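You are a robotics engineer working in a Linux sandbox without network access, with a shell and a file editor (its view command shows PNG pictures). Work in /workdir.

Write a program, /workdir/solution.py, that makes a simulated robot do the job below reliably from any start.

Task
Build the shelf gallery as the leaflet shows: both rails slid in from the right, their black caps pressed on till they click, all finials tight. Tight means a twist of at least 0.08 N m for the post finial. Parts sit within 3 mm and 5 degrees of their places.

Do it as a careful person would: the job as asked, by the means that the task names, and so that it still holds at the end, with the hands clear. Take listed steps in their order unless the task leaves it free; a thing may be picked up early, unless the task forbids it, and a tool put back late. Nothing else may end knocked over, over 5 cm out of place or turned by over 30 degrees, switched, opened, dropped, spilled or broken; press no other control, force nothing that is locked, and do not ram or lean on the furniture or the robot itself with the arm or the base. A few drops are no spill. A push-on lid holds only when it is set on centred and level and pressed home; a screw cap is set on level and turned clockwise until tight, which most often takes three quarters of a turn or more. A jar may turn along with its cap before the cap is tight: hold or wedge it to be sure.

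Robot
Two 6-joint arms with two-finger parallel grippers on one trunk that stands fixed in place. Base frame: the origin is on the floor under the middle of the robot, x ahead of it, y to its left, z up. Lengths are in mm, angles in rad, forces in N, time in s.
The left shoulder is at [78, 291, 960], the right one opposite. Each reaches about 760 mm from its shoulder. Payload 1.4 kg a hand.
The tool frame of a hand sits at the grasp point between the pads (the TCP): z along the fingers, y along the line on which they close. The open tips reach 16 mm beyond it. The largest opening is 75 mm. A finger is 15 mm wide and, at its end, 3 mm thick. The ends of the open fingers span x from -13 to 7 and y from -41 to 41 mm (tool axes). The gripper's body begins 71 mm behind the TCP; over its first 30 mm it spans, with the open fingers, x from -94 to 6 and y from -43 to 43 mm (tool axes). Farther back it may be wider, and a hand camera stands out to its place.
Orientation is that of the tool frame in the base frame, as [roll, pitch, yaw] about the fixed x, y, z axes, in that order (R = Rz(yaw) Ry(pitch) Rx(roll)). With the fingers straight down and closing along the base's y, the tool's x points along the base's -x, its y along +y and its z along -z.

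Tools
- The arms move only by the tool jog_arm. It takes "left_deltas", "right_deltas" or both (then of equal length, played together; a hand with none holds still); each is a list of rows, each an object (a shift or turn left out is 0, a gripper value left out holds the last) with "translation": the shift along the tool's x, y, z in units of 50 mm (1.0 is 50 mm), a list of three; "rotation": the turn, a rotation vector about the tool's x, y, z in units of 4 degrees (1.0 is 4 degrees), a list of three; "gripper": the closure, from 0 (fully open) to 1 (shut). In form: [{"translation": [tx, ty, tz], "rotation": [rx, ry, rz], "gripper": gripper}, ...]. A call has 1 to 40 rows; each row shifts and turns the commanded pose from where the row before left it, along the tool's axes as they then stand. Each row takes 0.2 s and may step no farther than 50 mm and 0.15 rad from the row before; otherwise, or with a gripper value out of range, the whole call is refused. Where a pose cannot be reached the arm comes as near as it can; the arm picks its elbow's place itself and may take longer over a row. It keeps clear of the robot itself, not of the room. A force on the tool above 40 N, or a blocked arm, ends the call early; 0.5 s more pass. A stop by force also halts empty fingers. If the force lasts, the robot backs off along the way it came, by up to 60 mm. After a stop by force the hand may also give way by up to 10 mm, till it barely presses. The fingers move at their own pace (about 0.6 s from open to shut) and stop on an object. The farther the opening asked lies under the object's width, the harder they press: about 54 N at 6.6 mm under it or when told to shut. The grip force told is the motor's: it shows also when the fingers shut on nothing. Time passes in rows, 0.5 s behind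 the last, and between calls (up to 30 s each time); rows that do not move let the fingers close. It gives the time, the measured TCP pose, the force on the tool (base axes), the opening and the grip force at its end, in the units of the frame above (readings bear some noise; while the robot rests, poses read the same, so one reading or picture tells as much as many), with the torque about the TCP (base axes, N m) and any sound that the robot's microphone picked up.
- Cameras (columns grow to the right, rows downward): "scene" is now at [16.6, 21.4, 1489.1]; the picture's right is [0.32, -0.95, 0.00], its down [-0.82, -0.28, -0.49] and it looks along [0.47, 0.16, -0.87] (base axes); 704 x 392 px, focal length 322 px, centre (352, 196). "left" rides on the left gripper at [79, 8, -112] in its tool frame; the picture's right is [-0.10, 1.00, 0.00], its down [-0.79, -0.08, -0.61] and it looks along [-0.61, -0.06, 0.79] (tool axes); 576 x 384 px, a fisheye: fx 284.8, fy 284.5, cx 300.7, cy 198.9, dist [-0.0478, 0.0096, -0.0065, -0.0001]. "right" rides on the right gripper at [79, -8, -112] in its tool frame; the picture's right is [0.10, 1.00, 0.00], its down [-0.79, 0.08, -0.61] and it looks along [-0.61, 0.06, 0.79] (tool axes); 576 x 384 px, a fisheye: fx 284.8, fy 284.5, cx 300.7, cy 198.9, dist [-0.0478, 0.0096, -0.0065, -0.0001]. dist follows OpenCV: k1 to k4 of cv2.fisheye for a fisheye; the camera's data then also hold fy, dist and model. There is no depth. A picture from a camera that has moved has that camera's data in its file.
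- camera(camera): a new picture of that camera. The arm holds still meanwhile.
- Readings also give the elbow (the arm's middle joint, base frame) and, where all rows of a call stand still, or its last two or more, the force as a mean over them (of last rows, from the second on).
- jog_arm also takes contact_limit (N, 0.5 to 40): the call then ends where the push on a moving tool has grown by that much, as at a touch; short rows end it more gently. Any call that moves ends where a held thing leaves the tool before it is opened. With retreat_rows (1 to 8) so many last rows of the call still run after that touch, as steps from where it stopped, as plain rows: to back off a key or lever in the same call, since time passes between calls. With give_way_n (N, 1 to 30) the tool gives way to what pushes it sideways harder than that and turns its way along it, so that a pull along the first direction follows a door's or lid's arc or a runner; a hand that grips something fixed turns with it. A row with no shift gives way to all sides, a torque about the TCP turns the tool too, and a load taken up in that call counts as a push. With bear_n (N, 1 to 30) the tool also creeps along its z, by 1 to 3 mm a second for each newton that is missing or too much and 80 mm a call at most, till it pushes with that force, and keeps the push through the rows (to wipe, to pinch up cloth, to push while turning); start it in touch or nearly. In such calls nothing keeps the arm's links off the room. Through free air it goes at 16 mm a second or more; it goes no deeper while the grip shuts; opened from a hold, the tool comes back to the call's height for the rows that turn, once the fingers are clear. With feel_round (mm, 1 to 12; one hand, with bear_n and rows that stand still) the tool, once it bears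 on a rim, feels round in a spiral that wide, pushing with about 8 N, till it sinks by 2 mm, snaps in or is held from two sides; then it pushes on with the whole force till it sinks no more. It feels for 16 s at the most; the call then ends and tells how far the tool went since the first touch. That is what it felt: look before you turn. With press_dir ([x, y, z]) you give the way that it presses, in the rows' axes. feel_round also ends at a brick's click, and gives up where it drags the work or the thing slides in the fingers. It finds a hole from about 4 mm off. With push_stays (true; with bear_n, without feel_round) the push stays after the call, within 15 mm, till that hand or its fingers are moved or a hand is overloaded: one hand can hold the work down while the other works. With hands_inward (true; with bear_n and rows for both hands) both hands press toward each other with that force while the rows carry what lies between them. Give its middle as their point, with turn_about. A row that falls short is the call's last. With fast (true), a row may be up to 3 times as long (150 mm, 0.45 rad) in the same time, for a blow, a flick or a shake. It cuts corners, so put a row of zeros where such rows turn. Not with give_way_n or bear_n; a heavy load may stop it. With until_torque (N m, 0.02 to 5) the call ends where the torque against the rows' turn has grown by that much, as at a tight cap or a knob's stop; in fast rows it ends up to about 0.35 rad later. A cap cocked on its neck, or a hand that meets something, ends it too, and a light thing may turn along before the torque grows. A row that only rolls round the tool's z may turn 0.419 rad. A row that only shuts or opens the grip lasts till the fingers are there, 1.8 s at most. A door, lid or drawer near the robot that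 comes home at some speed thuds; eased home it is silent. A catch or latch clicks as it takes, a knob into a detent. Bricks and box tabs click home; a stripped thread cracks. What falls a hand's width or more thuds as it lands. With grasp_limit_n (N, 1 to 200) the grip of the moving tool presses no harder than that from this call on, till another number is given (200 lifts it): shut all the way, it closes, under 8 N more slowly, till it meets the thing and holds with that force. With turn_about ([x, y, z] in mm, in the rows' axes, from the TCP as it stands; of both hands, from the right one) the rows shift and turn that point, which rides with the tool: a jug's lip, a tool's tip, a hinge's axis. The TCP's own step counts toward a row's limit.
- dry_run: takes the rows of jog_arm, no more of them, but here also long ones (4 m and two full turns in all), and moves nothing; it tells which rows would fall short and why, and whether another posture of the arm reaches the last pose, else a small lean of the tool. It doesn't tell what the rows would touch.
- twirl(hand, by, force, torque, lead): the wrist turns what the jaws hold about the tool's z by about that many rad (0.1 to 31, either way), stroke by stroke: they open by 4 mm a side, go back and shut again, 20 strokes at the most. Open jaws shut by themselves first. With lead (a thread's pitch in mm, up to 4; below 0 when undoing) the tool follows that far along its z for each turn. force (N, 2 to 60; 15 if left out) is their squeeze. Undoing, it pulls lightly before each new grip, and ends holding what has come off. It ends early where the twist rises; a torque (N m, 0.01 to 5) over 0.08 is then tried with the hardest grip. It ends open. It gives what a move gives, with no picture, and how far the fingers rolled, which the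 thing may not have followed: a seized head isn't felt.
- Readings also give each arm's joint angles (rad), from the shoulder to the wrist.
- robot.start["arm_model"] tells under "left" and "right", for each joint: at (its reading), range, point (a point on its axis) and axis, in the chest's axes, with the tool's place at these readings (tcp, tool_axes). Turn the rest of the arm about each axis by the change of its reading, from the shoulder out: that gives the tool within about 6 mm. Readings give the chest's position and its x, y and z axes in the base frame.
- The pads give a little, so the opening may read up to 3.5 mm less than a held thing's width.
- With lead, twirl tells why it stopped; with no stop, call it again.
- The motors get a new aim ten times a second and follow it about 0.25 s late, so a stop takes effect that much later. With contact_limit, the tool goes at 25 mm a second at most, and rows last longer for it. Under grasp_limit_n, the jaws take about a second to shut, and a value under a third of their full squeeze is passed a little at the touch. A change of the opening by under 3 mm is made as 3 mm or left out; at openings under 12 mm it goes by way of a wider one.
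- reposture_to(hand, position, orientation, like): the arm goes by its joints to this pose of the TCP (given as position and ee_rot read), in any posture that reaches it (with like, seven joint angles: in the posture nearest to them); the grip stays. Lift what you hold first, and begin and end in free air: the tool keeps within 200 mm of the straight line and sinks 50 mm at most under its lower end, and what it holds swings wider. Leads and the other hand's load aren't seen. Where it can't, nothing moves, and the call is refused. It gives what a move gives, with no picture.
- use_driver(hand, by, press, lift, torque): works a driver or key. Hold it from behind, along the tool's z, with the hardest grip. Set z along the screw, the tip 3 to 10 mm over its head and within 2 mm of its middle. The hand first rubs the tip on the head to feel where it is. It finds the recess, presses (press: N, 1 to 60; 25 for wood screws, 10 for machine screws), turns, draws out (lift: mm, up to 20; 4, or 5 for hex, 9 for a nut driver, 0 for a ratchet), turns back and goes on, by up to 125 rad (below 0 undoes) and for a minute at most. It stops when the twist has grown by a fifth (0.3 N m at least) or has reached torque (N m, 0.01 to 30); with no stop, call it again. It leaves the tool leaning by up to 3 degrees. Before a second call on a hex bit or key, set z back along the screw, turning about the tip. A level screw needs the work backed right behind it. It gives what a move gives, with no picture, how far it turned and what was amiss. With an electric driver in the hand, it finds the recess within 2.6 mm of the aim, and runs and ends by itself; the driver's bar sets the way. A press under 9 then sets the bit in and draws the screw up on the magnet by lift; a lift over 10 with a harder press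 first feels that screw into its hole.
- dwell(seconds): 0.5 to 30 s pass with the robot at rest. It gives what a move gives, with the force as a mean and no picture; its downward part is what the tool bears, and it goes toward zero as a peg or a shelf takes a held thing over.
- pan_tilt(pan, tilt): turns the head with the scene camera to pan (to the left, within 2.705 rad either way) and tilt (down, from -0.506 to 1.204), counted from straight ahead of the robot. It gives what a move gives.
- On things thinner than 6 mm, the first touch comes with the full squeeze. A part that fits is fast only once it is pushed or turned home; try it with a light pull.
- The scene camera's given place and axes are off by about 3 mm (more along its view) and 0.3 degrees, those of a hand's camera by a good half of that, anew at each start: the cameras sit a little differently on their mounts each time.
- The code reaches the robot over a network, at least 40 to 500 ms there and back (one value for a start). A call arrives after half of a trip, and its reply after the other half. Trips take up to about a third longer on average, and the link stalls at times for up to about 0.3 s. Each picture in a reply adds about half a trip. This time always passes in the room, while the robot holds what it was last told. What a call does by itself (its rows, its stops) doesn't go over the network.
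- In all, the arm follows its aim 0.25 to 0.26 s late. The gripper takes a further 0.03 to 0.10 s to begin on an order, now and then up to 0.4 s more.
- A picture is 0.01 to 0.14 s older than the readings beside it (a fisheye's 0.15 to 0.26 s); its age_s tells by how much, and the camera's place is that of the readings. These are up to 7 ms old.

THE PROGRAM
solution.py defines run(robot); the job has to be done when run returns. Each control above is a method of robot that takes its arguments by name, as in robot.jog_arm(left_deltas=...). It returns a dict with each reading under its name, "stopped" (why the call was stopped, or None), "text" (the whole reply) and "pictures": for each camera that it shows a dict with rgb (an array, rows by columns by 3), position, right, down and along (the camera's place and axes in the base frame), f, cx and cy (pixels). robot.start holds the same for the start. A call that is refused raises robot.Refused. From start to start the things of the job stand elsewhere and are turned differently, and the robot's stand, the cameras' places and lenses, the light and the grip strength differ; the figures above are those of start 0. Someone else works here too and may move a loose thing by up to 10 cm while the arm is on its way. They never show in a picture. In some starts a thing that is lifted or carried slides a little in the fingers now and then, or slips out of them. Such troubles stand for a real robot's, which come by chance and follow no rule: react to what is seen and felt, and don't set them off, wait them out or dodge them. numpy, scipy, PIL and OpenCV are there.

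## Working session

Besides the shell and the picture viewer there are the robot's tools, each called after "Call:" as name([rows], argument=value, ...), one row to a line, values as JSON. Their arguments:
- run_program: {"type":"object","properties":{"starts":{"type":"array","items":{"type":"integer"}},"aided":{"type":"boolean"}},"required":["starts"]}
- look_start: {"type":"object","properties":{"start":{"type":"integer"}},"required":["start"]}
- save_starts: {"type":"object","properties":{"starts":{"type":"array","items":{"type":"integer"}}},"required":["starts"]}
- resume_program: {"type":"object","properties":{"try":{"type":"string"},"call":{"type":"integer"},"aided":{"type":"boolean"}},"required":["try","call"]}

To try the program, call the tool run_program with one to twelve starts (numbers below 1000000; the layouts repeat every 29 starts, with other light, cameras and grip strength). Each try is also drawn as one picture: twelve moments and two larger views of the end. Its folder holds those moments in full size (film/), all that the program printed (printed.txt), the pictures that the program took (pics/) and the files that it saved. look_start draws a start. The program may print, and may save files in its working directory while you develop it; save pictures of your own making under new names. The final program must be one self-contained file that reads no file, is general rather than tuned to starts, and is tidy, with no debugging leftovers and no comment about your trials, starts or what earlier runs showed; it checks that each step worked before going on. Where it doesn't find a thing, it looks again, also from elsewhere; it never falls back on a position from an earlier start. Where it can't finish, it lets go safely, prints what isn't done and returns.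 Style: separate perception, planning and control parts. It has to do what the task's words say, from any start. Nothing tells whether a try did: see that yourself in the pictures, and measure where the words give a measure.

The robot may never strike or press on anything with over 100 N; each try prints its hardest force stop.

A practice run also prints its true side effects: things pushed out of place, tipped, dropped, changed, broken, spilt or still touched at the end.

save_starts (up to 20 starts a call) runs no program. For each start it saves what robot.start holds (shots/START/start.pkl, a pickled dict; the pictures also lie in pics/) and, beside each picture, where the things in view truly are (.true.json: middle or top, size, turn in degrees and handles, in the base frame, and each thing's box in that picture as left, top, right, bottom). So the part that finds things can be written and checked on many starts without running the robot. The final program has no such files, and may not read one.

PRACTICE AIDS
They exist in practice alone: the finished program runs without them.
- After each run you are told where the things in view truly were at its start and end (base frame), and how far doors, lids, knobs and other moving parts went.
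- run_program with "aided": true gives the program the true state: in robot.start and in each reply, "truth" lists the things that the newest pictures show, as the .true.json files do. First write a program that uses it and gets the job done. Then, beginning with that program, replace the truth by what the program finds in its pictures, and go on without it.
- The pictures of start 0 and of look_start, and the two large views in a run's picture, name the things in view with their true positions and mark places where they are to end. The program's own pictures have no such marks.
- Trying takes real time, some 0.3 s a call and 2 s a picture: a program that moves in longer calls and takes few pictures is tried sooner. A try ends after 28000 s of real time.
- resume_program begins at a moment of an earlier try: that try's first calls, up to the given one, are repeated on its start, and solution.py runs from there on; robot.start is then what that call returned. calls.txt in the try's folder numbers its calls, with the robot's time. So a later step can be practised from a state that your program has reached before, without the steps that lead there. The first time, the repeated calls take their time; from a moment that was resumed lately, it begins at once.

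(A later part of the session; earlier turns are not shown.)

```bash
cd /workdir && cat src/job.py src/fitting.py
```

```text
# ----------------------------------------------------------------------------
# The job: the leaflet's steps in their order, and getting over setbacks
# ----------------------------------------------------------------------------
class Job(Fitter):
    TRIES = 6

    def steps(self):
        """Posts and finials go on from the end that is harder to reach."""
        def reach(seat):
            return min(np.linalg.norm((self.board.pose @ seat.pose)[:3, 3] - base) for base in ARM_BASE.values())

        order = -1 if self.board is not None and reach(POST_SEATS[-1]) > reach(POST_SEATS[0]) else 1
        return POST_SEATS[::order] + [RAIL_SEATS[0], CAP_SEATS[0], RAIL_SEATS[1], CAP_SEATS[1]] + FINIAL_SEATS[::order]

    def persist(self, name, step):
        """Works at a step, looking again where something is astray, till it is done. Returns whether it is."""
        trouble = None
        for tried in range(self.TRIES):
            try:
                if trouble is not None:
                    self.recover(trouble, tried)
                step()
                return True
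            except (Setback, self.robot.Refused) as setback:
                print("%s: %s" % (name, setback))
                trouble = setback
        return False

    def gather(self):
        """Draws nearer the parts that are hard to reach, or will be once the gallery stands."""
        for arm in self.arms.values():
            if arm.held is not None:
                self.put_down(arm)
        far = [t for t in self.things if t.kind in CATCH_POINTS and not self.within_reach(t)]
        if sum(self.haul(part) for part in far):
            self.survey()

    def finish(self, seat):
        fit = {POST: self.fit_post, RAIL: self.fit_rail, CAP: self.fit_cap, FINIAL: self.fit_finial}[seat.kind]
        done = self.persist(seat.name, lambda: seat in self.fast or fit(seat))
        if done:
            self.fast.add(seat)
        return done

    def check_rails(self):
        """The capped rails can still slide a little, so they are pushed home till both are seen to be there."""
        for _ in range(3):
            if not any([self.push_home(seat, 1.2) for seat in RAIL_SEATS]):
                return

    def clear(self, arm):
        """Takes the load off a hand; an empty one is drawn back from what it touches."""
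        if arm.held is not None and arm.empty():
            part, arm.held = arm.held, None
            self.place(part, None if part.seat is None else max(part.seat.out(inverse(self.board.pose) @ part.pose), 0))
        arm.relax()
        if arm.held is None:
            if not arm.empty():
                arm.open(min(arm.gap + FINGER_ROOM, arm.OPEN))
            if self.room(arm).hand_clearance(arm.pose[None], arm.gap)[0] < 15:
                arm.move(plan_standoff(self.room(arm), arm.pose, arm.gap), 0.25)

    def put_down(self, arm):
        """Lays the part in the hand on a free spot."""
        for T, stance in resting_places(arm.held, self.things, self.clutter, self.area):
            with contextlib.suppress(Setback):
                return self.rest(arm, T, stance)

    def recover(self, trouble, tried):
        """Frees the hands. A part in the hand gets a second go before it is put down and taken anew."""
        for arm in self.arms.values():
            self.clear(arm)
        holders = [arm for arm in self.arms.values() if arm.held is not None]
        if holders and tried % 2 == 0:
            self.put_down(holders[0])
        if isinstance(trouble, Astray) or tried > 1:
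            self.survey()

    def work(self):
        for _ in range(3):
            with contextlib.suppress(Setback):
                self.survey()
                break
        if self.clutter is not None:
            self.persist("gathering", self.gather)
            if all(self.finish(seat) for seat in self.steps()) and not self.persist("rails", self.check_rails):
                self.fast -= set(RAIL_SEATS)

    def stand_back(self):
        for arm in self.arms.values():
            with contextlib.suppress(Setback, self.robot.Refused):
                self.clear(arm)
                if arm.held is not None:
                    self.put_down(arm)
        for arm in self.arms.values():
            with contextlib.suppress(Setback, self.robot.Refused):
                self.park(arm)


def run(robot):
    job = Job(robot)
    job.work()
    if job.clutter is not None:
        job.stand_back()
    missing = [seat.name for seat in job.steps() if seat not in job.fast]
    print("Not done: " + ", ".join(missing) if missing else "The shelf gallery is built.")


# ----------------------------------------------------------------------------
# Control: fitting each kind of part
# ----------------------------------------------------------------------------
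CAP_FORCES = (6, 11, 14, 17, 20, 23)
FINIAL_GRIP, FINIAL_TWIST = 35.0, 0.14
SEATED = 2.0


class Fitter(Handler):
    """A `frame` is the board's pose as one arm finds it."""

    def fit_post(self, seat):
        """The tenon's corner goes in first, is drawn into the socket's corner, and the post is then set upright."""
        frame, post = self.board.pose, self.seated(seat)
        if post is not None and seat.out(post.local) < SEATED:
            return
        arm = self.fetch(seat, lambda room: rate_grasps(room, GRASPS[POST], [frame @ seat.pose]))
        post, home = arm.held, seat.at(0, self.best_spin(arm, seat, (0, math.pi), (0, 40)))

        def tool(corner, tilt, inset, height):
            R = rot_exp(np.cross(UP, unit(corner)) * math.radians(tilt))
            return frame @ home @ pose(R, corner * (6.1 - inset) + UP * (TENON + height) - R @ corner * 5.7) @ inverse(post.local)

        corners = vec((1, 1, 0), (1, -1, 0), (-1, 1, 0), (-1, -1, 0))
        stages = [np.array([tool(c, 8, 3.5, height) for c in corners]) for height in (0, 25)]
        corner = corners[rate_tools(self.room(arm, alone=True), stages, arm.gap, 0.0).argmin()]
        self.travel(arm, tool(corner, 8, 3.5, 25))
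        arm.settle(tool(corner, 8, 3.5, 9), 1.5, 2, pace=0.25)
        frame = self.gauge(arm, apply(frame @ home, [UP * (TENON + h) for h in (2, 14, 35)]), UP, 1.4)
        inward, foot = (frame @ home)[:3, :3] @ unit(corner), apply(frame @ home, UP * TENON)
        with self.entering(arm, seat):
            arm.settle(tool(corner, 8, 3.5, 3), 1.0, 4)
            arm.press(Push(tool(corner, 8, 3.5, -1), -3 * UP, foot), Push(tool(corner, 8, 0, -3), 3 * inward - 3 * UP, foot),
                      Push(tool(corner, 0, 0.4, -8), inward - 3 * UP, foot), pause=4)
            print('   post in', d6(frame @ home, post.pose))
            if seat.out(inverse(frame) @ post.pose) > TENON - 3:
                arm.feel(Push(tool(corner, 0, 0.4, -3), -3 * UP, foot), 5.0)
            arm.press(*[Push(tool(corner, 0, 0.4, -TENON), -force * UP, foot) for force in (8, 2)], pause=2)
            print('   post', d6(frame @ home, post.pose))
            if seat.out(inverse(frame) @ post.pose) > 8:
                raise Setback("the post did not go into its socket")
        self.let_go(arm, POST_WIDTH + FINGER_ROOM, 0.0)
        if self.inspect(arm, post) > SEATED:
            raise Setback("the post stands proud of its socket")

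    def fit_rail(self, seat):
        """A hand threads the rail through the first posts, lets go, and pushes it home by its head."""
        arm = None if self.seated(seat) else self.thread_rail(seat)
        for _ in range(4):
            arm = self.push_home(seat, SEATED, arm)
            if arm is None:
                return
        raise Setback("the rail does not go home")

    def push_home(self, seat, tolerance, observer=None):
        """Pushes on a rail's head if it is seen to stand out by more than the tolerance; returns the arm that did."""
        rail = self.seated(seat)
        nearest = min(self.arms.values(), key=lambda arm: np.linalg.norm(rail.pose[:3, 3] - ARM_BASE[arm.side]))
        out = self.inspect(observer or nearest, rail)
        if out < tolerance:
            return None
        stages = [left for left in (150, 75) if left < out - 20] + [0]
        arm, pushes = self.poise(self.arms.values(), rail, [out] + stages, 6.0)
        for start, end, left in zip(pushes, pushes[1:], stages):
            self.slide(arm, start.tool, end.tool)
            self.place(rail, left)
        arm.press(pushes[-1].times(4))
        self.withdraw(arm, pushes[-1])
        return arm

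    def thread_rail(self, seat):
        """Two posts bear the rail when it is let go; beyond them it finds the holes better by itself."""
        frame, before_post = self.board.pose, RAIL_LENGTH - RAIL_HEAD
        stages = (before_post + 10, before_post - 151)
        arm = self.fetch(seat, lambda room: rate_grasps(room, GRASPS[RAIL], [frame @ seat.at(out) for out in stages]))
        rail, spin = arm.held, self.best_spin(arm, seat, np.radians(ALL_ROUND), stages)

        def tool(out):
            return frame @ seat.at(out, spin) @ inverse(rail.local)

        self.travel(arm, tool(before_post + 30))
        arm.settle(tool(before_post + 14), 1.5, 2, pace=0.25)
        frame = self.gauge(arm, apply(frame @ seat.pose, [UP * (RAIL_HEAD - d) for d in (2, 14, 40)]), frame[:3, 0])
        self.make_way(arm, [tool(out) for out in np.linspace(*stages, 6)])
        with self.entering(arm, seat):
            arm.settle(tool(before_post + 4), 1.0, 4)
            self.slide(arm, tool(before_post + 4), tool(stages[1]))
            holes = apply(frame @ seat.pose, [UP * (RAIL_HEAD + d) for d in (-20, 8, 88)])
            frame = self.gauge(arm, holes, frame[:3, 0], 2.5)
            print('   threaded', apply(inverse(rail.pose) @ frame @ seat.pose, [UP * (RAIL_HEAD + d) for d in (8, 88)]))
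            if np.abs(apply(inverse(rail.pose) @ frame @ seat.pose, [UP * (RAIL_HEAD + d) for d in (8, 88)])[:, :2]).max() > 7:
                raise Astray("the rail missed a post's hole")
        self.let_go(arm, 26.0, seat.out(inverse(frame) @ rail.pose))
        return arm

    def slide(self, arm, start, end):
        """Pushes a rail along in steps too short to move the board; where it sticks, eases off and feels round."""
        way = unit((end - start)[:3, 3])
        for share in np.linspace(0, 1, int(pose_gap(start, end)[0] / 12) + 2)[1:]:
            T = blend(start, end, share)
            for radius in (2.0, 4.0, 6.0, None):
                arm.press(Push(T, 0.4 * way), pace=0.25)
                lag = (T - arm.pose)[:3, 3] @ way
                if lag < 7:
                    break
                print('   slide', d6(T, arm.pose), 'lag %.1f' % lag, arm.force, share)
                if radius is None:
                    raise Astray("the rail does not slide")
                arm.move(shifted(T, -(lag + 8) * way), 0.25)
                arm.feel(Push(shifted(T, -lag * way), 0.7 * way), radius)
            arm.trim(shifted(T, -lag * way))

    def poise(self, arms, rail, outs, force):
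        """Brings the shut fingertips of one of the arms behind a rail's head.

        Returns that arm, and pushes of 1 N on the head with the rail so far out."""
        way = self.board.pose[:3, :3] @ -rail.seat.way
        heads = [(self.board.pose @ rail.seat.at(out))[:3, 3] - UP * out / 80 for out in [outs[0] + 12] + outs]
        plans = [(*plan_prod(self.room(arm, [rail], alone=True), heads, way, force, outs[0] < 10), arm) for arm in arms]
        cost, tools, arm = min(plans, key=lambda plan: plan[0])
        if not np.isfinite(cost):
            raise Setback("no way to push on the rail's head")
        self.make_way(arm, tools)
        self.travel(arm, plan_standoff(self.room(arm, alone=True), tools[0], 0.0), 0.0)
        believed = self.board.pose
        local = self.gauge(arm, np.array(heads[1:2])) @ inverse(believed)
        arm.settle(local @ tools[0], 1.0, 4, pace=0.25)
        return arm, [Push(local @ T, way, apply(local, head)) for T, head in zip(tools[1:], heads[1:])]

    def withdraw(self, arm, push):
        arm.relax()
        arm.move(shifted(arm.pose, -12 * push.wrench[:3]), 0.3)
        arm.move(plan_standoff(self.room(arm), arm.pose, arm.gap), 0.3)

    def fit_cap(self, seat):
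        """One hand slips the cap over the rail's tip and presses till it snaps, while the other backs the rail's head."""
        frame, rail = self.board.pose, self.seated(RAIL_SEATS[CAP_SEATS.index(seat)])
        way, stages = frame[:3, :3] @ seat.way, (0, CAP_DEPTH + 20)
        arm = self.fetch(seat, lambda room: rate_pressing(room, GRASPS[CAP], [frame @ seat.at(out) for out in stages],
                                                          -CAP_FORCES[2] * way))
        cap, spin = arm.held, self.best_spin(arm, seat, np.radians(ALL_ROUND), stages, -CAP_FORCES[2] * way)

        def tool(out):
            return frame @ seat.at(out, spin) @ inverse(cap.local)

        def over_tip():
            return seat.out(inverse(frame) @ cap.pose) < CAP_DEPTH - 5

        self.travel(arm, tool(CAP_DEPTH + 20))
        arm.settle(tool(CAP_DEPTH + 9), 1.5, 2, pace=0.25)
        frame = self.gauge(arm, apply(frame @ seat.pose, np.vstack([ring(3, CAP_DEPTH + d, 3) for d in (1, 8)])), way)
        backer, (backing,) = self.poise([arm.partner], rail, [0], CAP_FORCES[2])
        backer.press(backing.times(3))
        with self.entering(arm, seat):
            arm.settle(tool(CAP_DEPTH + 3), 0.6, 6)
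            arm.press(Push(tool(6), -0.3 * way), pace=0.1)
            print('   slipped on', d6(tool(0), arm.pose), over_tip(), 'backing', d6(backing.tool, backer.pose))
            if not over_tip():
                arm.feel(Push(tool(CAP_DEPTH - 3), -way), 5.0)
                arm.press(Push(tool(3), -way))
            if not over_tip():
                raise Setback("the cap does not go over the rail's tip")
            self.squeeze(arm, Push(tool(0), -way, apply(frame @ seat.pose, UP * CAP_DEPTH)), backing)
        self.let_go(arm, 30.0, 0.0)
        self.fast.add(seat)
        self.withdraw(backer, backing)

    def squeeze(self, arm, pressing, backing):
        """Presses ever harder, against the other hand, till a snap is heard."""
        backer, snaps, trouble = arm.partner, arm.snaps, "the cap did not snap on"
        try:
            for wanted in CAP_FORCES:
                force, counter = min(wanted, arm.strongest(pressing)), min(wanted + 3, backer.strongest(backing))
                arm.press_against(pressing.times(force), backing.times(counter))
                print('   pressed %.1f %.1f' % (force, counter), (arm.pose - pressing.tool)[:3, 3] @ self.board.pose[:3, :3], (backer.pose - backing.tool)[:3, 3] @ self.board.pose[:3, :3], arm.force @ self.board.pose[:3, :3], backer.force @ self.board.pose[:3, :3])
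                if force < wanted and arm.snaps == snaps:
                    arm.bear(pressing.wrench[:3], wanted)
                    print('   borne', wanted, (arm.pose - pressing.tool)[:3, 3] @ self.board.pose[:3, :3], (backer.pose - backing.tool)[:3, 3] @ self.board.pose[:3, :3], arm.force @ self.board.pose[:3, :3], backer.force @ self.board.pose[:3, :3])
                if arm.snaps > snaps or pose_gap(backer.pose, backing.tool)[0] > 20:
                    break
            for share in (0.6, 0.3, 0):
                arm.press_against(pressing.times(share * force), backing.times(share * (counter - 3) + 3))
        except Setback as setback:
            trouble = str(setback)
        if arm.snaps == snaps:
            raise Setback(trouble)

    def fit_finial(self, seat):
        """The finial is set on its stud, screwed down in strokes, and tried again once it is seen to be down."""
        if self.seated(seat) is None:
            self.set_on_stud(seat)
        finial, post = self.seated(seat), self.seated(POST_SEATS[FINIAL_SEATS.index(seat)])
        rooms = {side: self.room(arm, [finial, post], alone=True) for side, arm in self.arms.items()}
        side, stroke = plan_stroke(rooms, self.board.pose @ seat.pose)
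        if side is None:
            raise Setback("no way to turn the finial")
        arm = self.arms[side]
        print('   stroke', side, 8 * len(stroke) - 8, 'lean %.0f' % math.degrees(math.acos(-stroke[0][2, 2])))
        self.screw(arm, finial, stroke)
        if self.inspect(arm, finial) > SEATED:
            raise Setback("the finial is not down on its post")

    def set_on_stud(self, seat):
        """The finial first touches the stud's top off centre: it is over the stud once it comes to rest lower than that."""
        frame, stages, top = self.board.pose, (THREAD_LENGTH, 35), STUD_TOP - POST_TOP
        arm = self.fetch(seat, lambda room: rate_grasps(room, GRASPS[FINIAL], [frame @ seat.at(THREAD_LENGTH)]))
        finial, spin = arm.held, self.best_spin(arm, seat, np.radians(ALL_ROUND), stages)

        def tool(out, aside=0.0):
            T = frame @ seat.at(out, spin) @ inverse(finial.local)
            return shifted(T, aside * unit(np.cross(UP, T[:3, :3] @ arm.model.mount[:3, 3])))

        def bearing(aside=0.0):
            return Push(tool(THREAD_LENGTH - 1.5, aside), -1.5 * UP, apply(frame @ seat.pose, 8 * UP))

        def lower(aside=0.0):
            arm.move(shifted(arm.pose, UP * max((tool(14) - arm.pose)[2, 3], 0)), 0.25)
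            arm.settle(tool(12.5, aside), 0.7, 5)
            arm.press(bearing(aside), pace=0.15, pause=3)

        self.travel(arm, tool(35))
        arm.settle(tool(16), 1.5, 2, pace=0.25)
        points = apply(frame @ seat.pose, np.vstack([ring(5, h, 3) for h in (7, 14)]))
        frame = self.gauge(arm, points, UP)
        with self.entering(arm, seat):
            lower(5.0)
            on_top, too_high = arm.pose[2, 3], seat.out(inverse(frame) @ finial.pose) - top
            print('   on top', too_high)
            self.mend_depth(arm, too_high)
            for attempt in range(4):
                lower()
                if on_top - arm.pose[2, 3] < 1.3 and attempt:
                    arm.feel(bearing(), 2.5 + 1.5 * attempt)
                sunk, on_top = on_top - arm.pose[2, 3], max(on_top, arm.pose[2, 3])
                frame = self.gauge(arm, points, UP)
                off = (inverse(frame @ seat.pose) @ finial.pose)[:3, 3]
                print('   set on', off, 'sunk %.1f' % sunk)
                if 1.3 < sunk < 5.5 and np.hypot(*off[:2]) < 4.5:
                    break
            else:
                raise Setback("the finial does not go over its stud")
        self.let_go(arm, FINIAL_WIDTH + FINGER_ROOM, THREAD_LENGTH)

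    @staticmethod
    def mend_depth(arm, too_high):
        """A touch has shown the held part lower than believed. Much of that is put down to its distance from the camera."""
        sight = unit(arm.held.middle - (arm.pose @ arm.model.mount)[:3, 3])
        arm.held.pose = shifted(arm.held.pose, sight * (too_high - np.clip(too_high, -1.5, 1.5)) / max(-sight[2], 0.6))

    def screw(self, arm, finial, stroke):
        """Turns a finial down its thread, and on till two strokes in a row end at once at the twist that counts as tight.

        The grip is so light that the fingers slip before the thread comes to harm."""
        seat, gap = finial.seat, FINIAL_WIDTH + FINGER_ROOM
        tools = self.board.pose @ seat.pose @ stroke
        self.make_way(arm, tools)
        self.travel(arm, plan_standoff(self.room(arm, alone=True), tools[0], gap), gap)
        centre = self.gauge(arm, apply(self.board.pose @ seat.pose, [10 * UP])) @ seat.pose
        tools, axis = centre @ stroke, apply(centre, 10 * UP)
        step = pose_gap(tools[0], tools[1])[1] / (2 * math.pi)
        turns, needed, stops = 0.0, max(seat.out(finial.local), 0) / THREAD_PITCH + 0.1, 0
        while stops < 2:
            if turns > needed + 4:
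                raise Astray("the finial does not get tight")
            off = arm.settle(tools[0], 1.0, 4, pace=0.25)
            before = d6(tools[0], arm.pose)[:3]
            arm.grip(FINIAL_GRIP if turns < needed + 2 else 200.0)
            if abs(arm.gap - FINIAL_WIDTH) > 3.5:
                raise Astray("the fingers missed the finial")
            after = d6(tools[0], arm.pose)[:3]
            pushes = [Push(T, -1.5 * UP * (turns < 1), axis) for T in tools[1:]]
            if turns < needed - step:
                stopped = arm.turn(pushes[:math.ceil((needed - turns) / step)])
            else:
                stopped = arm.turn(pushes, until_torque=FINIAL_TWIST)
            reached = np.argmin([pose_gap(T, arm.pose)[1] for T in tools])
            turns, stops = turns + max(reached, 1) * step, (stops + 1) * (stopped and reached <= 4)
            if turns > needed - step or turns < 0.5 or off > 3: print('   turned %.2f' % turns, stopped, before, after, d6(tools[reached], arm.pose)[:3], arm.gap, arm.reply[arm.side + '_torque'])
            self.place(finial, max(needed - turns, 0) * THREAD_PITCH)
            arm.relax()
            arm.open(gap)
            if stops < 2:
                arm.glide([arm.aim_for(arm.joints_for(T)) for T in tools[reached::-1]])
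        arm.move(plan_standoff(self.room(arm), arm.pose, gap), 0.25)
```

```bash
cd /workdir && cat src/handle.py src/bench.py
```

```text
# ----------------------------------------------------------------------------
# Control: taking, carrying and setting down parts
# ----------------------------------------------------------------------------
class Handler(Bench):
    """Brings parts into the hand that can fit them."""

    def on_table(self, thing, slack=1.0):
        return Freedom(thing, vec(4, 4, 1.2) * slack, (0.6, 0.6, slack * min(8.0, 200 / thing.shape.radius)))

    def in_hand(self, thing, lone_view):
        """The hand's own camera can hardly tell how far off the part is."""
        turn, arm = (0.8, 2.5, 0.8) if thing.kind in (POST, RAIL) else (2, 5, 2), thing.parent
        sight = arm.pose @ pose(rot_y(math.atan2(-arm.model.mount[0, 3], -arm.model.mount[2, 3])))
        return Freedom(thing, (2.5, 0.8, 0.8 if lone_view else 2.5), turn, sight)

    def sight_lying(self, view, thing):
        """A survey of a part that is about to be taken."""
        way = np.zeros(3) if thing.seat is None else self.board.pose[:3, :3] @ thing.seat.way
        shifts = [d * way for d in (-8, 8) if way.any()] + list(ring(10, 0, 6))
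        return search([view], self.things, thing, [shifted(thing.pose, s) for s in shifts], lambda: [self.on_table(thing)])

    def sight_held(self, views, arm, board_freedom):
        """A survey of the board and of the part in the hand, which may have slid or swung between the fingers."""
        slides = [pose(p=p[[0, 2, 1]]) for p in np.vstack([ring(7, 0, 6), ring(14, 0, 10)])]
        swings = [pose(rot_y(math.radians(a))) for a in (6, -6, 12, -12)]
        starts = [arm.pose @ T @ arm.held.local for T in slides + swings]
        return search(views, self.things, arm.held, starts, lambda: [board_freedom, self.in_hand(arm.held, len(views) == 1)])

    def take(self, thing, arm, grasp, width, slack=4.5):
        """Grips a part with the tool at `grasp` in its frame; the fingers have to stop within `slack` of `width`."""
        gap = width + FINGER_ROOM
        self.travel(arm, plan_standoff(self.room(arm, alone=True), thing.pose @ grasp, gap), gap)
        survey = self.sight_lying(self.look(arm), thing)
        if not (survey.confirms(thing, LIKELY) or survey.confirms(thing, 0.3) and survey.filling(thing) > 0.75):
            raise Astray("the %s is not where it was" % thing.kind.name)
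        survey.commit()
        shorter = thing.pose @ grasp @ np.array([pose(p=-back * UP) for back in np.arange(0, 3.1, 0.5)])
        T = shorter[(joint_margin(arm.model.rough_joints(shorter)) > 0.005).argmax()]
        arm.settle(shifted(T, -min(pose_gap(T, arm.pose)[0], 30) * T[:3, 2]), 2.0, 2)
        for rise in (0, 1.5, 3, 4.5):
            arm.settle(shifted(T, rise * UP), 1.2, 4, pace=0.25)
            arm.grip()
            print('   grip', d6(T, arm.pose), 'gap', arm.gap)
            if arm.gap < width + 1.5:
                break
            arm.open(gap)
        if not width - slack < arm.gap < width + 1.5:
            self.let_go(arm, gap)
            raise Astray("the fingers missed the %s" % thing.kind.name)
        unaligned = untwist(inverse(arm.pose) @ thing.pose @ grasp) * vec(1, 0, 1, 0, 1, 0)
        way = UP if thing.seat is None else self.board.pose[:3, :3] @ thing.seat.way
        thing.parent, thing.local, thing.seat, arm.held = arm, twist(unaligned) @ inverse(grasp), None, thing
        arm.move(shifted(T, 25 * way), 0.25)

    def let_go(self, arm, gap, out=None):
        """Opens the fingers without load on them and draws them back; a part is left so far `out` of its seat."""
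        arm.relax()
        thing, arm.held = arm.held, None
        if thing is not None:
            self.place(thing, out)
        arm.open(gap)
        arm.move(plan_standoff(self.room(arm), arm.pose, gap), 0.25)

    def set_down(self, arm, targets, stance, costs=0.0):
        """Sets the part in the hand down in the handiest of some poses."""
        thing, gap = arm.held, arm.gap + FINGER_ROOM
        tools = targets @ inverse(thing.local)
        costs = costs + rate_tools(self.room(arm, alone=True), with_approach(tools), gap, 0.0)
        if not np.isfinite(costs.min()):
            raise Setback("no way to set the %s down" % thing.kind.name)
        T, target = tools[costs.argmin()], targets[costs.argmin()]
        self.travel(arm, shifted(T, 25 * UP))
        arm.settle(shifted(T, 5 * UP), 1.5, 3, pace=0.25)
        arm.press(Push(shifted(T, -UP), -1.5 * UP, apply(target, thing.shape.middle)), pace=0.15)
        self.let_go(arm, gap)
        thing.pose, thing.stance = shifted(target, (thing.pose - target)[:3, 3] * vec(1, 1, 0)), stance

    def rest(self, arm, T, stance):
        """Sets the part in the hand down at T, turned about its own axis as suits the arm."""
        self.set_down(arm, T @ np.array([pose(rot_z(a)) for a in GRASPS[arm.held.kind].spins]), stance)

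    def room_when_built(self, arm):
        built = [Thing(seat.kind, self.board.pose @ seat.pose) for seat in POST_SEATS + RAIL_SEATS + FINIAL_SEATS]
        return Room(arm.model, built + [t for t in self.things if t.kind.top is not None], self.clutter)

    def within_reach(self, thing):
        return any(rate_grasps(self.room_when_built(arm), GRASPS[thing.kind], [thing.pose]).min() < 6
                   for arm in self.arms.values())

    def haul(self, thing):
        """Catches hold of a part as it lies and draws it nearer. Returns whether there is a way to."""
        plans = [(*plan_catch(self.room(arm, [thing], alone=True), thing), arm) for arm in self.arms.values()]
        cost, T, arm = min(plans, key=lambda plan: plan[0])
        if np.isfinite(cost):
            others = [t for t in self.things if t is not thing]
            targets, costs = haul_targets(thing, arm.side, others, *free_spots(others, self.clutter, self.area))
            grasp = inverse(thing.pose) @ T
            costs += rate_tools(self.room_when_built(arm), [targets @ grasp], CATCH_WIDTH, 0.0)
            self.take(thing, arm, grasp, CATCH_WIDTH, CATCH_WIDTH - 8)
            self.set_down(arm, targets, thing.stance, costs)
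        return np.isfinite(cost)

    def plan(self, thing, goal_costs):
        rooms = {side: self.room(arm, [thing], alone=True) for side, arm in self.arms.items()}
        return plan_hop(rooms, thing, goal_costs, lambda: resting_places(thing, self.things, self.clutter, self.area))

    def seated(self, seat):
        return next((t for t in self.things if t.seat is seat and t.parent is self.board), None)

    def fetch(self, seat, rate):
        """Passes a part on till an arm holds it in a way that suits the seat; returns that arm.

        `rate(room)` gives the costs of the grasps at the seat for the room's arm."""
        for arm in self.arms.values():
            if arm.held is not None:
                return arm
        parts = [self.seated(seat)] if self.seated(seat) else [t for t in self.things if t.kind is seat.kind and t.parent is None]
        if not parts:
            raise Astray("no loose %s is to be seen" % seat.kind.name)
        goal_costs = {side: rate(self.room(arm, parts[:1] * bool(parts[0].seat), alone=True)) for side, arm in self.arms.items()}
        for _ in range(4):
            hops = [(hop, part) for part in parts for hop in [self.plan(part, goal_costs)] if hop is not None]
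            if not hops:
                break
            hop, part = min(hops, key=lambda entry: entry[0].cost)
            arm = self.arms[hop.side]
            self.take(part, arm, hop.grasp, hop.width)
            if hop.target is None:
                return arm
            self.rest(arm, hop.target, hop.stance)
            parts = [part]
        if any(self.haul(part) for part in parts if part.kind in CATCH_POINTS and part.parent is None):
            raise Astray("a %s had to be drawn nearer first" % seat.kind.name)
        raise Astray("no way to bring a %s to its place" % seat.kind.name)

    def best_spin(self, arm, seat, spins, outs, force=np.zeros(3)):
        """Of like turns of the held part about its axis, the one that suits the arm best while it goes into the seat."""
        stages = [self.board.pose @ np.array([seat.at(out, a) for a in spins]) @ inverse(arm.held.local) for out in outs]
        cost = rate_tools(self.room(arm, alone=True), with_approach(stages[0]) + stages[1:], arm.gap + 10, 0.0)
        if not np.isfinite(cost.min()):
            raise Setback("the %s can't be brought to its place as it is held" % arm.held.kind.name)
        usable = np.isfinite(cost)
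        cost[usable] += rate_giving(arm.model, stages[0][usable], (self.board.pose @ seat.pose)[:3, 3], force)
        return spins[cost.argmin()]

    @contextlib.contextmanager
    def entering(self, arm, seat):
        """While the held part goes into a seat. After a setback it is drawn out again, or left there if it sticks."""
        part, begun, way = arm.held, arm.pose, self.board.pose[:3, :3] @ seat.way
        part.seat = seat
        try:
            yield
        except Setback:
            if arm.held is part and not arm.empty():
                arm.relax()
                if arm.draw(shifted(arm.pose, way * ((begun - arm.pose)[:3, 3] @ way + 10))):
                    part.seat = None
                else:
                    self.let_go(arm, arm.gap + FINGER_ROOM, max(seat.out(inverse(self.board.pose) @ part.pose), 0))
            raise

    def gauge(self, arm, points, axis=None, enough=1.0):
        """The board's pose as this arm finds it near some points. A part that it holds is measured too,
        with the help of the other hand's camera, for going in along `axis`."""
        held, focus, views = arm.held, points.mean(0), []
        if held is not None:
            eye = (arm.pose @ arm.model.mount)[:3, 3]
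            bodies = [(t.shape, t.pose) for t in self.things] + arm.bodies()[:2]
            known = insight(eye, focus) * max(share_seen(eye, points, bodies), 0.3) * self.look(arm).shows(points).mean()
            views = self.watch(arm.partner, points, [held], known, axis, enough)
        views.insert(0, self.look(arm))
        for _ in range(4):
            freedom = board_about(self.board, focus)
            survey = self.sight_held(views, arm, freedom) if held else Survey(views, [freedom], self.things, (12, 6, 3.5, 2.5))
            frame = survey.pose_of(self.board)
            change = untwist(inverse(self.board.pose) @ frame) * vec(1, 1, 0, 0, 0, 1)
            moved = np.linalg.norm(change[:2]) > 5 or abs(change[5]) > 0.01
            self.board.pose = self.board.pose @ twist(change * (1 if moved else 0.4))
            if not moved:
                break
        if not survey.confirms(self.board, 0.55):
            raise Astray("the board is not where it was")
        if held is not None:
            if not survey.confirms(held, 0.42):
                raise Setback("the %s is not in the hand as thought" % held.kind.name)
            held.pose = survey.pose_of(held)
        return frame


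# ----------------------------------------------------------------------------
# Control: both arms at the table, looking and travelling
# ----------------------------------------------------------------------------
def stand(x, y, z, yaw, lean):
    return pose(tool_down(math.radians(yaw), math.radians(lean)), vec(x, y, z))


PARKING = {"left": stand(260, 470, 990, 35, 5), "right": stand(260, -470, 990, -35, 5)}
LOOKOUTS = {"left": [stand(*p) for p in ((330, 200, 930, -15, 25), (300, 80, 900, -10, 0), (450, 130, 890, -50, 20),
                                         (540, 250, 900, -60, 40), (590, 400, 900, 0, 45), (480, 360, 890, 50, 15),
                                         (420, 570, 900, 20, 30), (290, 480, 900, 45, 0), (270, 320, 900, -5, 0))],
            "right": [stand(*p) for p in ((350, -80, 930, 25, 25), (300, -110, 900, 10, 0), (440, 0, 890, 60, 30),
                                          (540, -130, 900, 60, 40), (590, -230, 900, 0, 45), (470, -150, 890, -35, 15),
                                          (430, -360, 900, 70, 30), (380, -330, 900, 5, 15))]}


class Bench:
    """The arms, and what is known of the things on the table. `fast` holds the seats that are finished."""

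    def __init__(self, robot):
        self.robot = robot
        self.arms = {side: Arm(robot, side) for side in ARM_BASE}
        self.arms["left"].partner, self.arms["right"].partner = self.arms["right"], self.arms["left"]
        self.things, self.board, self.area, self.clutter = [], None, None, None
        self.fast, self.tours = set(), 0

    @staticmethod
    def sweep(arm, T):
        """Moves between poses that are high over the table."""
        arm.swing(joint_steps([arm.q, arm.joints_for(T)], 0.05)[1:])

    def tour(self, arm):
        """Views from all round the table; each further tour takes them from somewhat other places."""
        views, sway = [], self.tours * 2.4
        for T in LOOKOUTS[arm.side]:
            if self.tours:
                T = pose(rot_z(0.3 * math.sin(sway)) @ T[:3, :3], T[:3, 3] + 25 * heading(sway) + 15 * UP)
            if joint_margin(arm.model.joints(T)) > 0.03 or not self.tours:
                if self.board is None:
                    self.sweep(arm, T)
                    views.append(arm.look())
                elif self.try_travel(arm, T, arm.OPEN):
                    views.append(self.look(arm))
        return views

    def calibrate(self):
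        """Finds the board, and on it the errors of both arms. Returns the views taken."""
        views = []
        for arm in self.arms.values():
            self.sweep(arm.partner, PARKING[arm.partner.side])
            own = self.tour(arm)
            fit_mount(arm.model, own[:4])
            arm.model.calibrated = True
            views += own
        self.tours += 1
        for view in views:
            view.update()
        board = calibrate_on_board(views, board_guesses(views))
        if board is None:
            raise Astray("the board is not to be seen")
        for arm in self.arms.values():
            arm.locate(arm.read)
        self.board, self.area = Thing(BOARD, board, BOARD.stances[0]), table_area(views)
        self.things = [self.board]
        return views

    def review(self):
        """Finds the board again and checks the parts on it that aren't fast. Returns the views taken."""
        views = []
        for arm in self.arms.values():
            if arm.held is None:
                self.park(arm.partner)
                views += self.tour(arm)
        self.tours += 1
        if not views or not refind_board(views, self.things, self.board):
            raise Astray("the board is not to be seen")
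        for part in self.things:
            if part.parent is self.board and part.seat not in self.fast:
                self.place(part, locate_in_seat(views, self.things, part))
        return views

    def survey(self):
        """Looks over the table with the hand cameras and finds the kit.

        A thing that isn't found again keeps its place, unless the views show that it has left."""
        views = self.calibrate() if self.board is None else self.review()
        loose = [t for t in self.things[1:] if t.parent is None]
        self.things = [t for t in self.things if t not in loose]
        for kind in (HOLDER, RAIL_REST, CAP_REST, RAIL, POST, FINIAL, CAP):
            wanted = kind.count - sum(t.kind is kind for t in self.things)
            found = find(views, self.things, kind, wanted, self.area) if wanted else []
            found += [t for t in loose if t.kind is kind and solidity(views, t) > -0.2 and not any(overlap(t, f) for f in found)]
            self.things += found[:wanted]
        self.clutter = self.clutter or Clutter(views, self.things, self.area)

    def place(self, part, out):
        """Notes how far a part stands out of its seat; None means that it isn't there."""
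        if out is None:
            part.attach(None)
            part.seat = None
        else:
            part.parent, part.local = self.board, part.seat.at(out)

    def room(self, arm, without=(), alone=False):
        things = [t for t in self.things if t not in without and t is not arm.held]
        return Room(arm.model, things, self.clutter, None if alone else arm.partner)

    def try_travel(self, arm, T, gap=None, insist=False):
        """Brings the tool to T if there is a clear route, or, if it insists, a narrow one.

        An empty hand changes its opening to `gap` on the way."""
        if arm.adrift:
            arm.anchor()
        goal, widest, room = arm.joints_for(T), max(arm.gap, gap or 0), self.room(arm)
        if room.other_clearance(T[None])[0] < 10:
            return False
        route = plan_route(room, arm.q, goal, widest, arm.held, 0.08)
        if route is None and insist:
            route = plan_route(room, arm.q, goal, widest, arm.held, 0.025)
        if route is None:
            return False
        path = joint_steps([arm.q] + route, 0.03)
        if not arm.may_swing(path[1:]):
            return False
        clear = minimum_filter1d(room.clearance(path, widest, arm.held), 5)
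        arm.swing(path[1:], np.clip(clear / 70, 0.2, 1.0 if arm.held is None else 0.7)[1:], gap)
        arm.anchor(30.0)
        return True

    def travel(self, arm, T, gap=None):
        """Brings the tool to T; an idle arm that is in the way is parked first."""
        other = arm.partner
        if not self.try_travel(arm, T, gap):
            if other.held is None and not self.parked(other):
                self.try_travel(other, PARKING[other.side], insist=True)
            if not self.try_travel(arm, T, gap, insist=True):
                raise Setback("no clear way for the %s arm" % arm.side)

    def parked(self, arm):
        return pose_gap(arm.pose, PARKING[arm.side])[0] < 50

    def park(self, arm):
        if not self.parked(arm):
            self.travel(arm, PARKING[arm.side])

    def make_way(self, arm, tools):
        """Parks the other arm if it is near any of the tool poses that this one is about to pass."""
        if self.room(arm).other_clearance(np.array(tools)).min() < 20:
            self.park(arm.partner)

    def look(self, arm):
        return arm.look(arm.partner.bodies())

    def watch(self, arm, points, without=(), known=np.zeros((3, 3)), axis=np.zeros(3), enough=1.0):
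        """Views of some points, for which the arm finds itself lookouts till their place is known well enough."""
        bodies = [(t.shape, t.pose) for t in self.things if t not in without] + arm.partner.bodies()
        views = []
        while len(views) < 2 and doubt(known, axis) > enough:
            for T, then in plan_lookouts(self.room(arm), arm.pose, points, bodies, known, axis):
                if doubt(then, axis) < 0.8 * doubt(known, axis) and self.try_travel(arm, T, arm.OPEN):
                    views.append(self.look(arm))
                    known = then
                    break
            else:
                break
        return views

    def inspect(self, arm, part):
        """How far a part stands out of its seat, as this arm, or else the other, sees it from close by."""
        way = self.board.pose[:3, :3] @ part.seat.way
        points = apply(part.pose, ring(6, {POST: 50, RAIL: 4}.get(part.kind, 12), 4))
        views = self.watch(arm, points, [part], 20 * (np.eye(3) - np.outer(way, way)), enough=1.1)
        out = locate_in_seat(views or [self.look(arm)], self.things, part)
        if out is None and arm.partner.held is None:
            self.park(arm)
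            out = locate_in_seat(self.watch(arm.partner, points, [part], enough=1.3), self.things, part)
        if out is None:
            raise Astray("the %s is not to be seen in its place" % part.seat.name)
        self.place(part, out)
        return out
```

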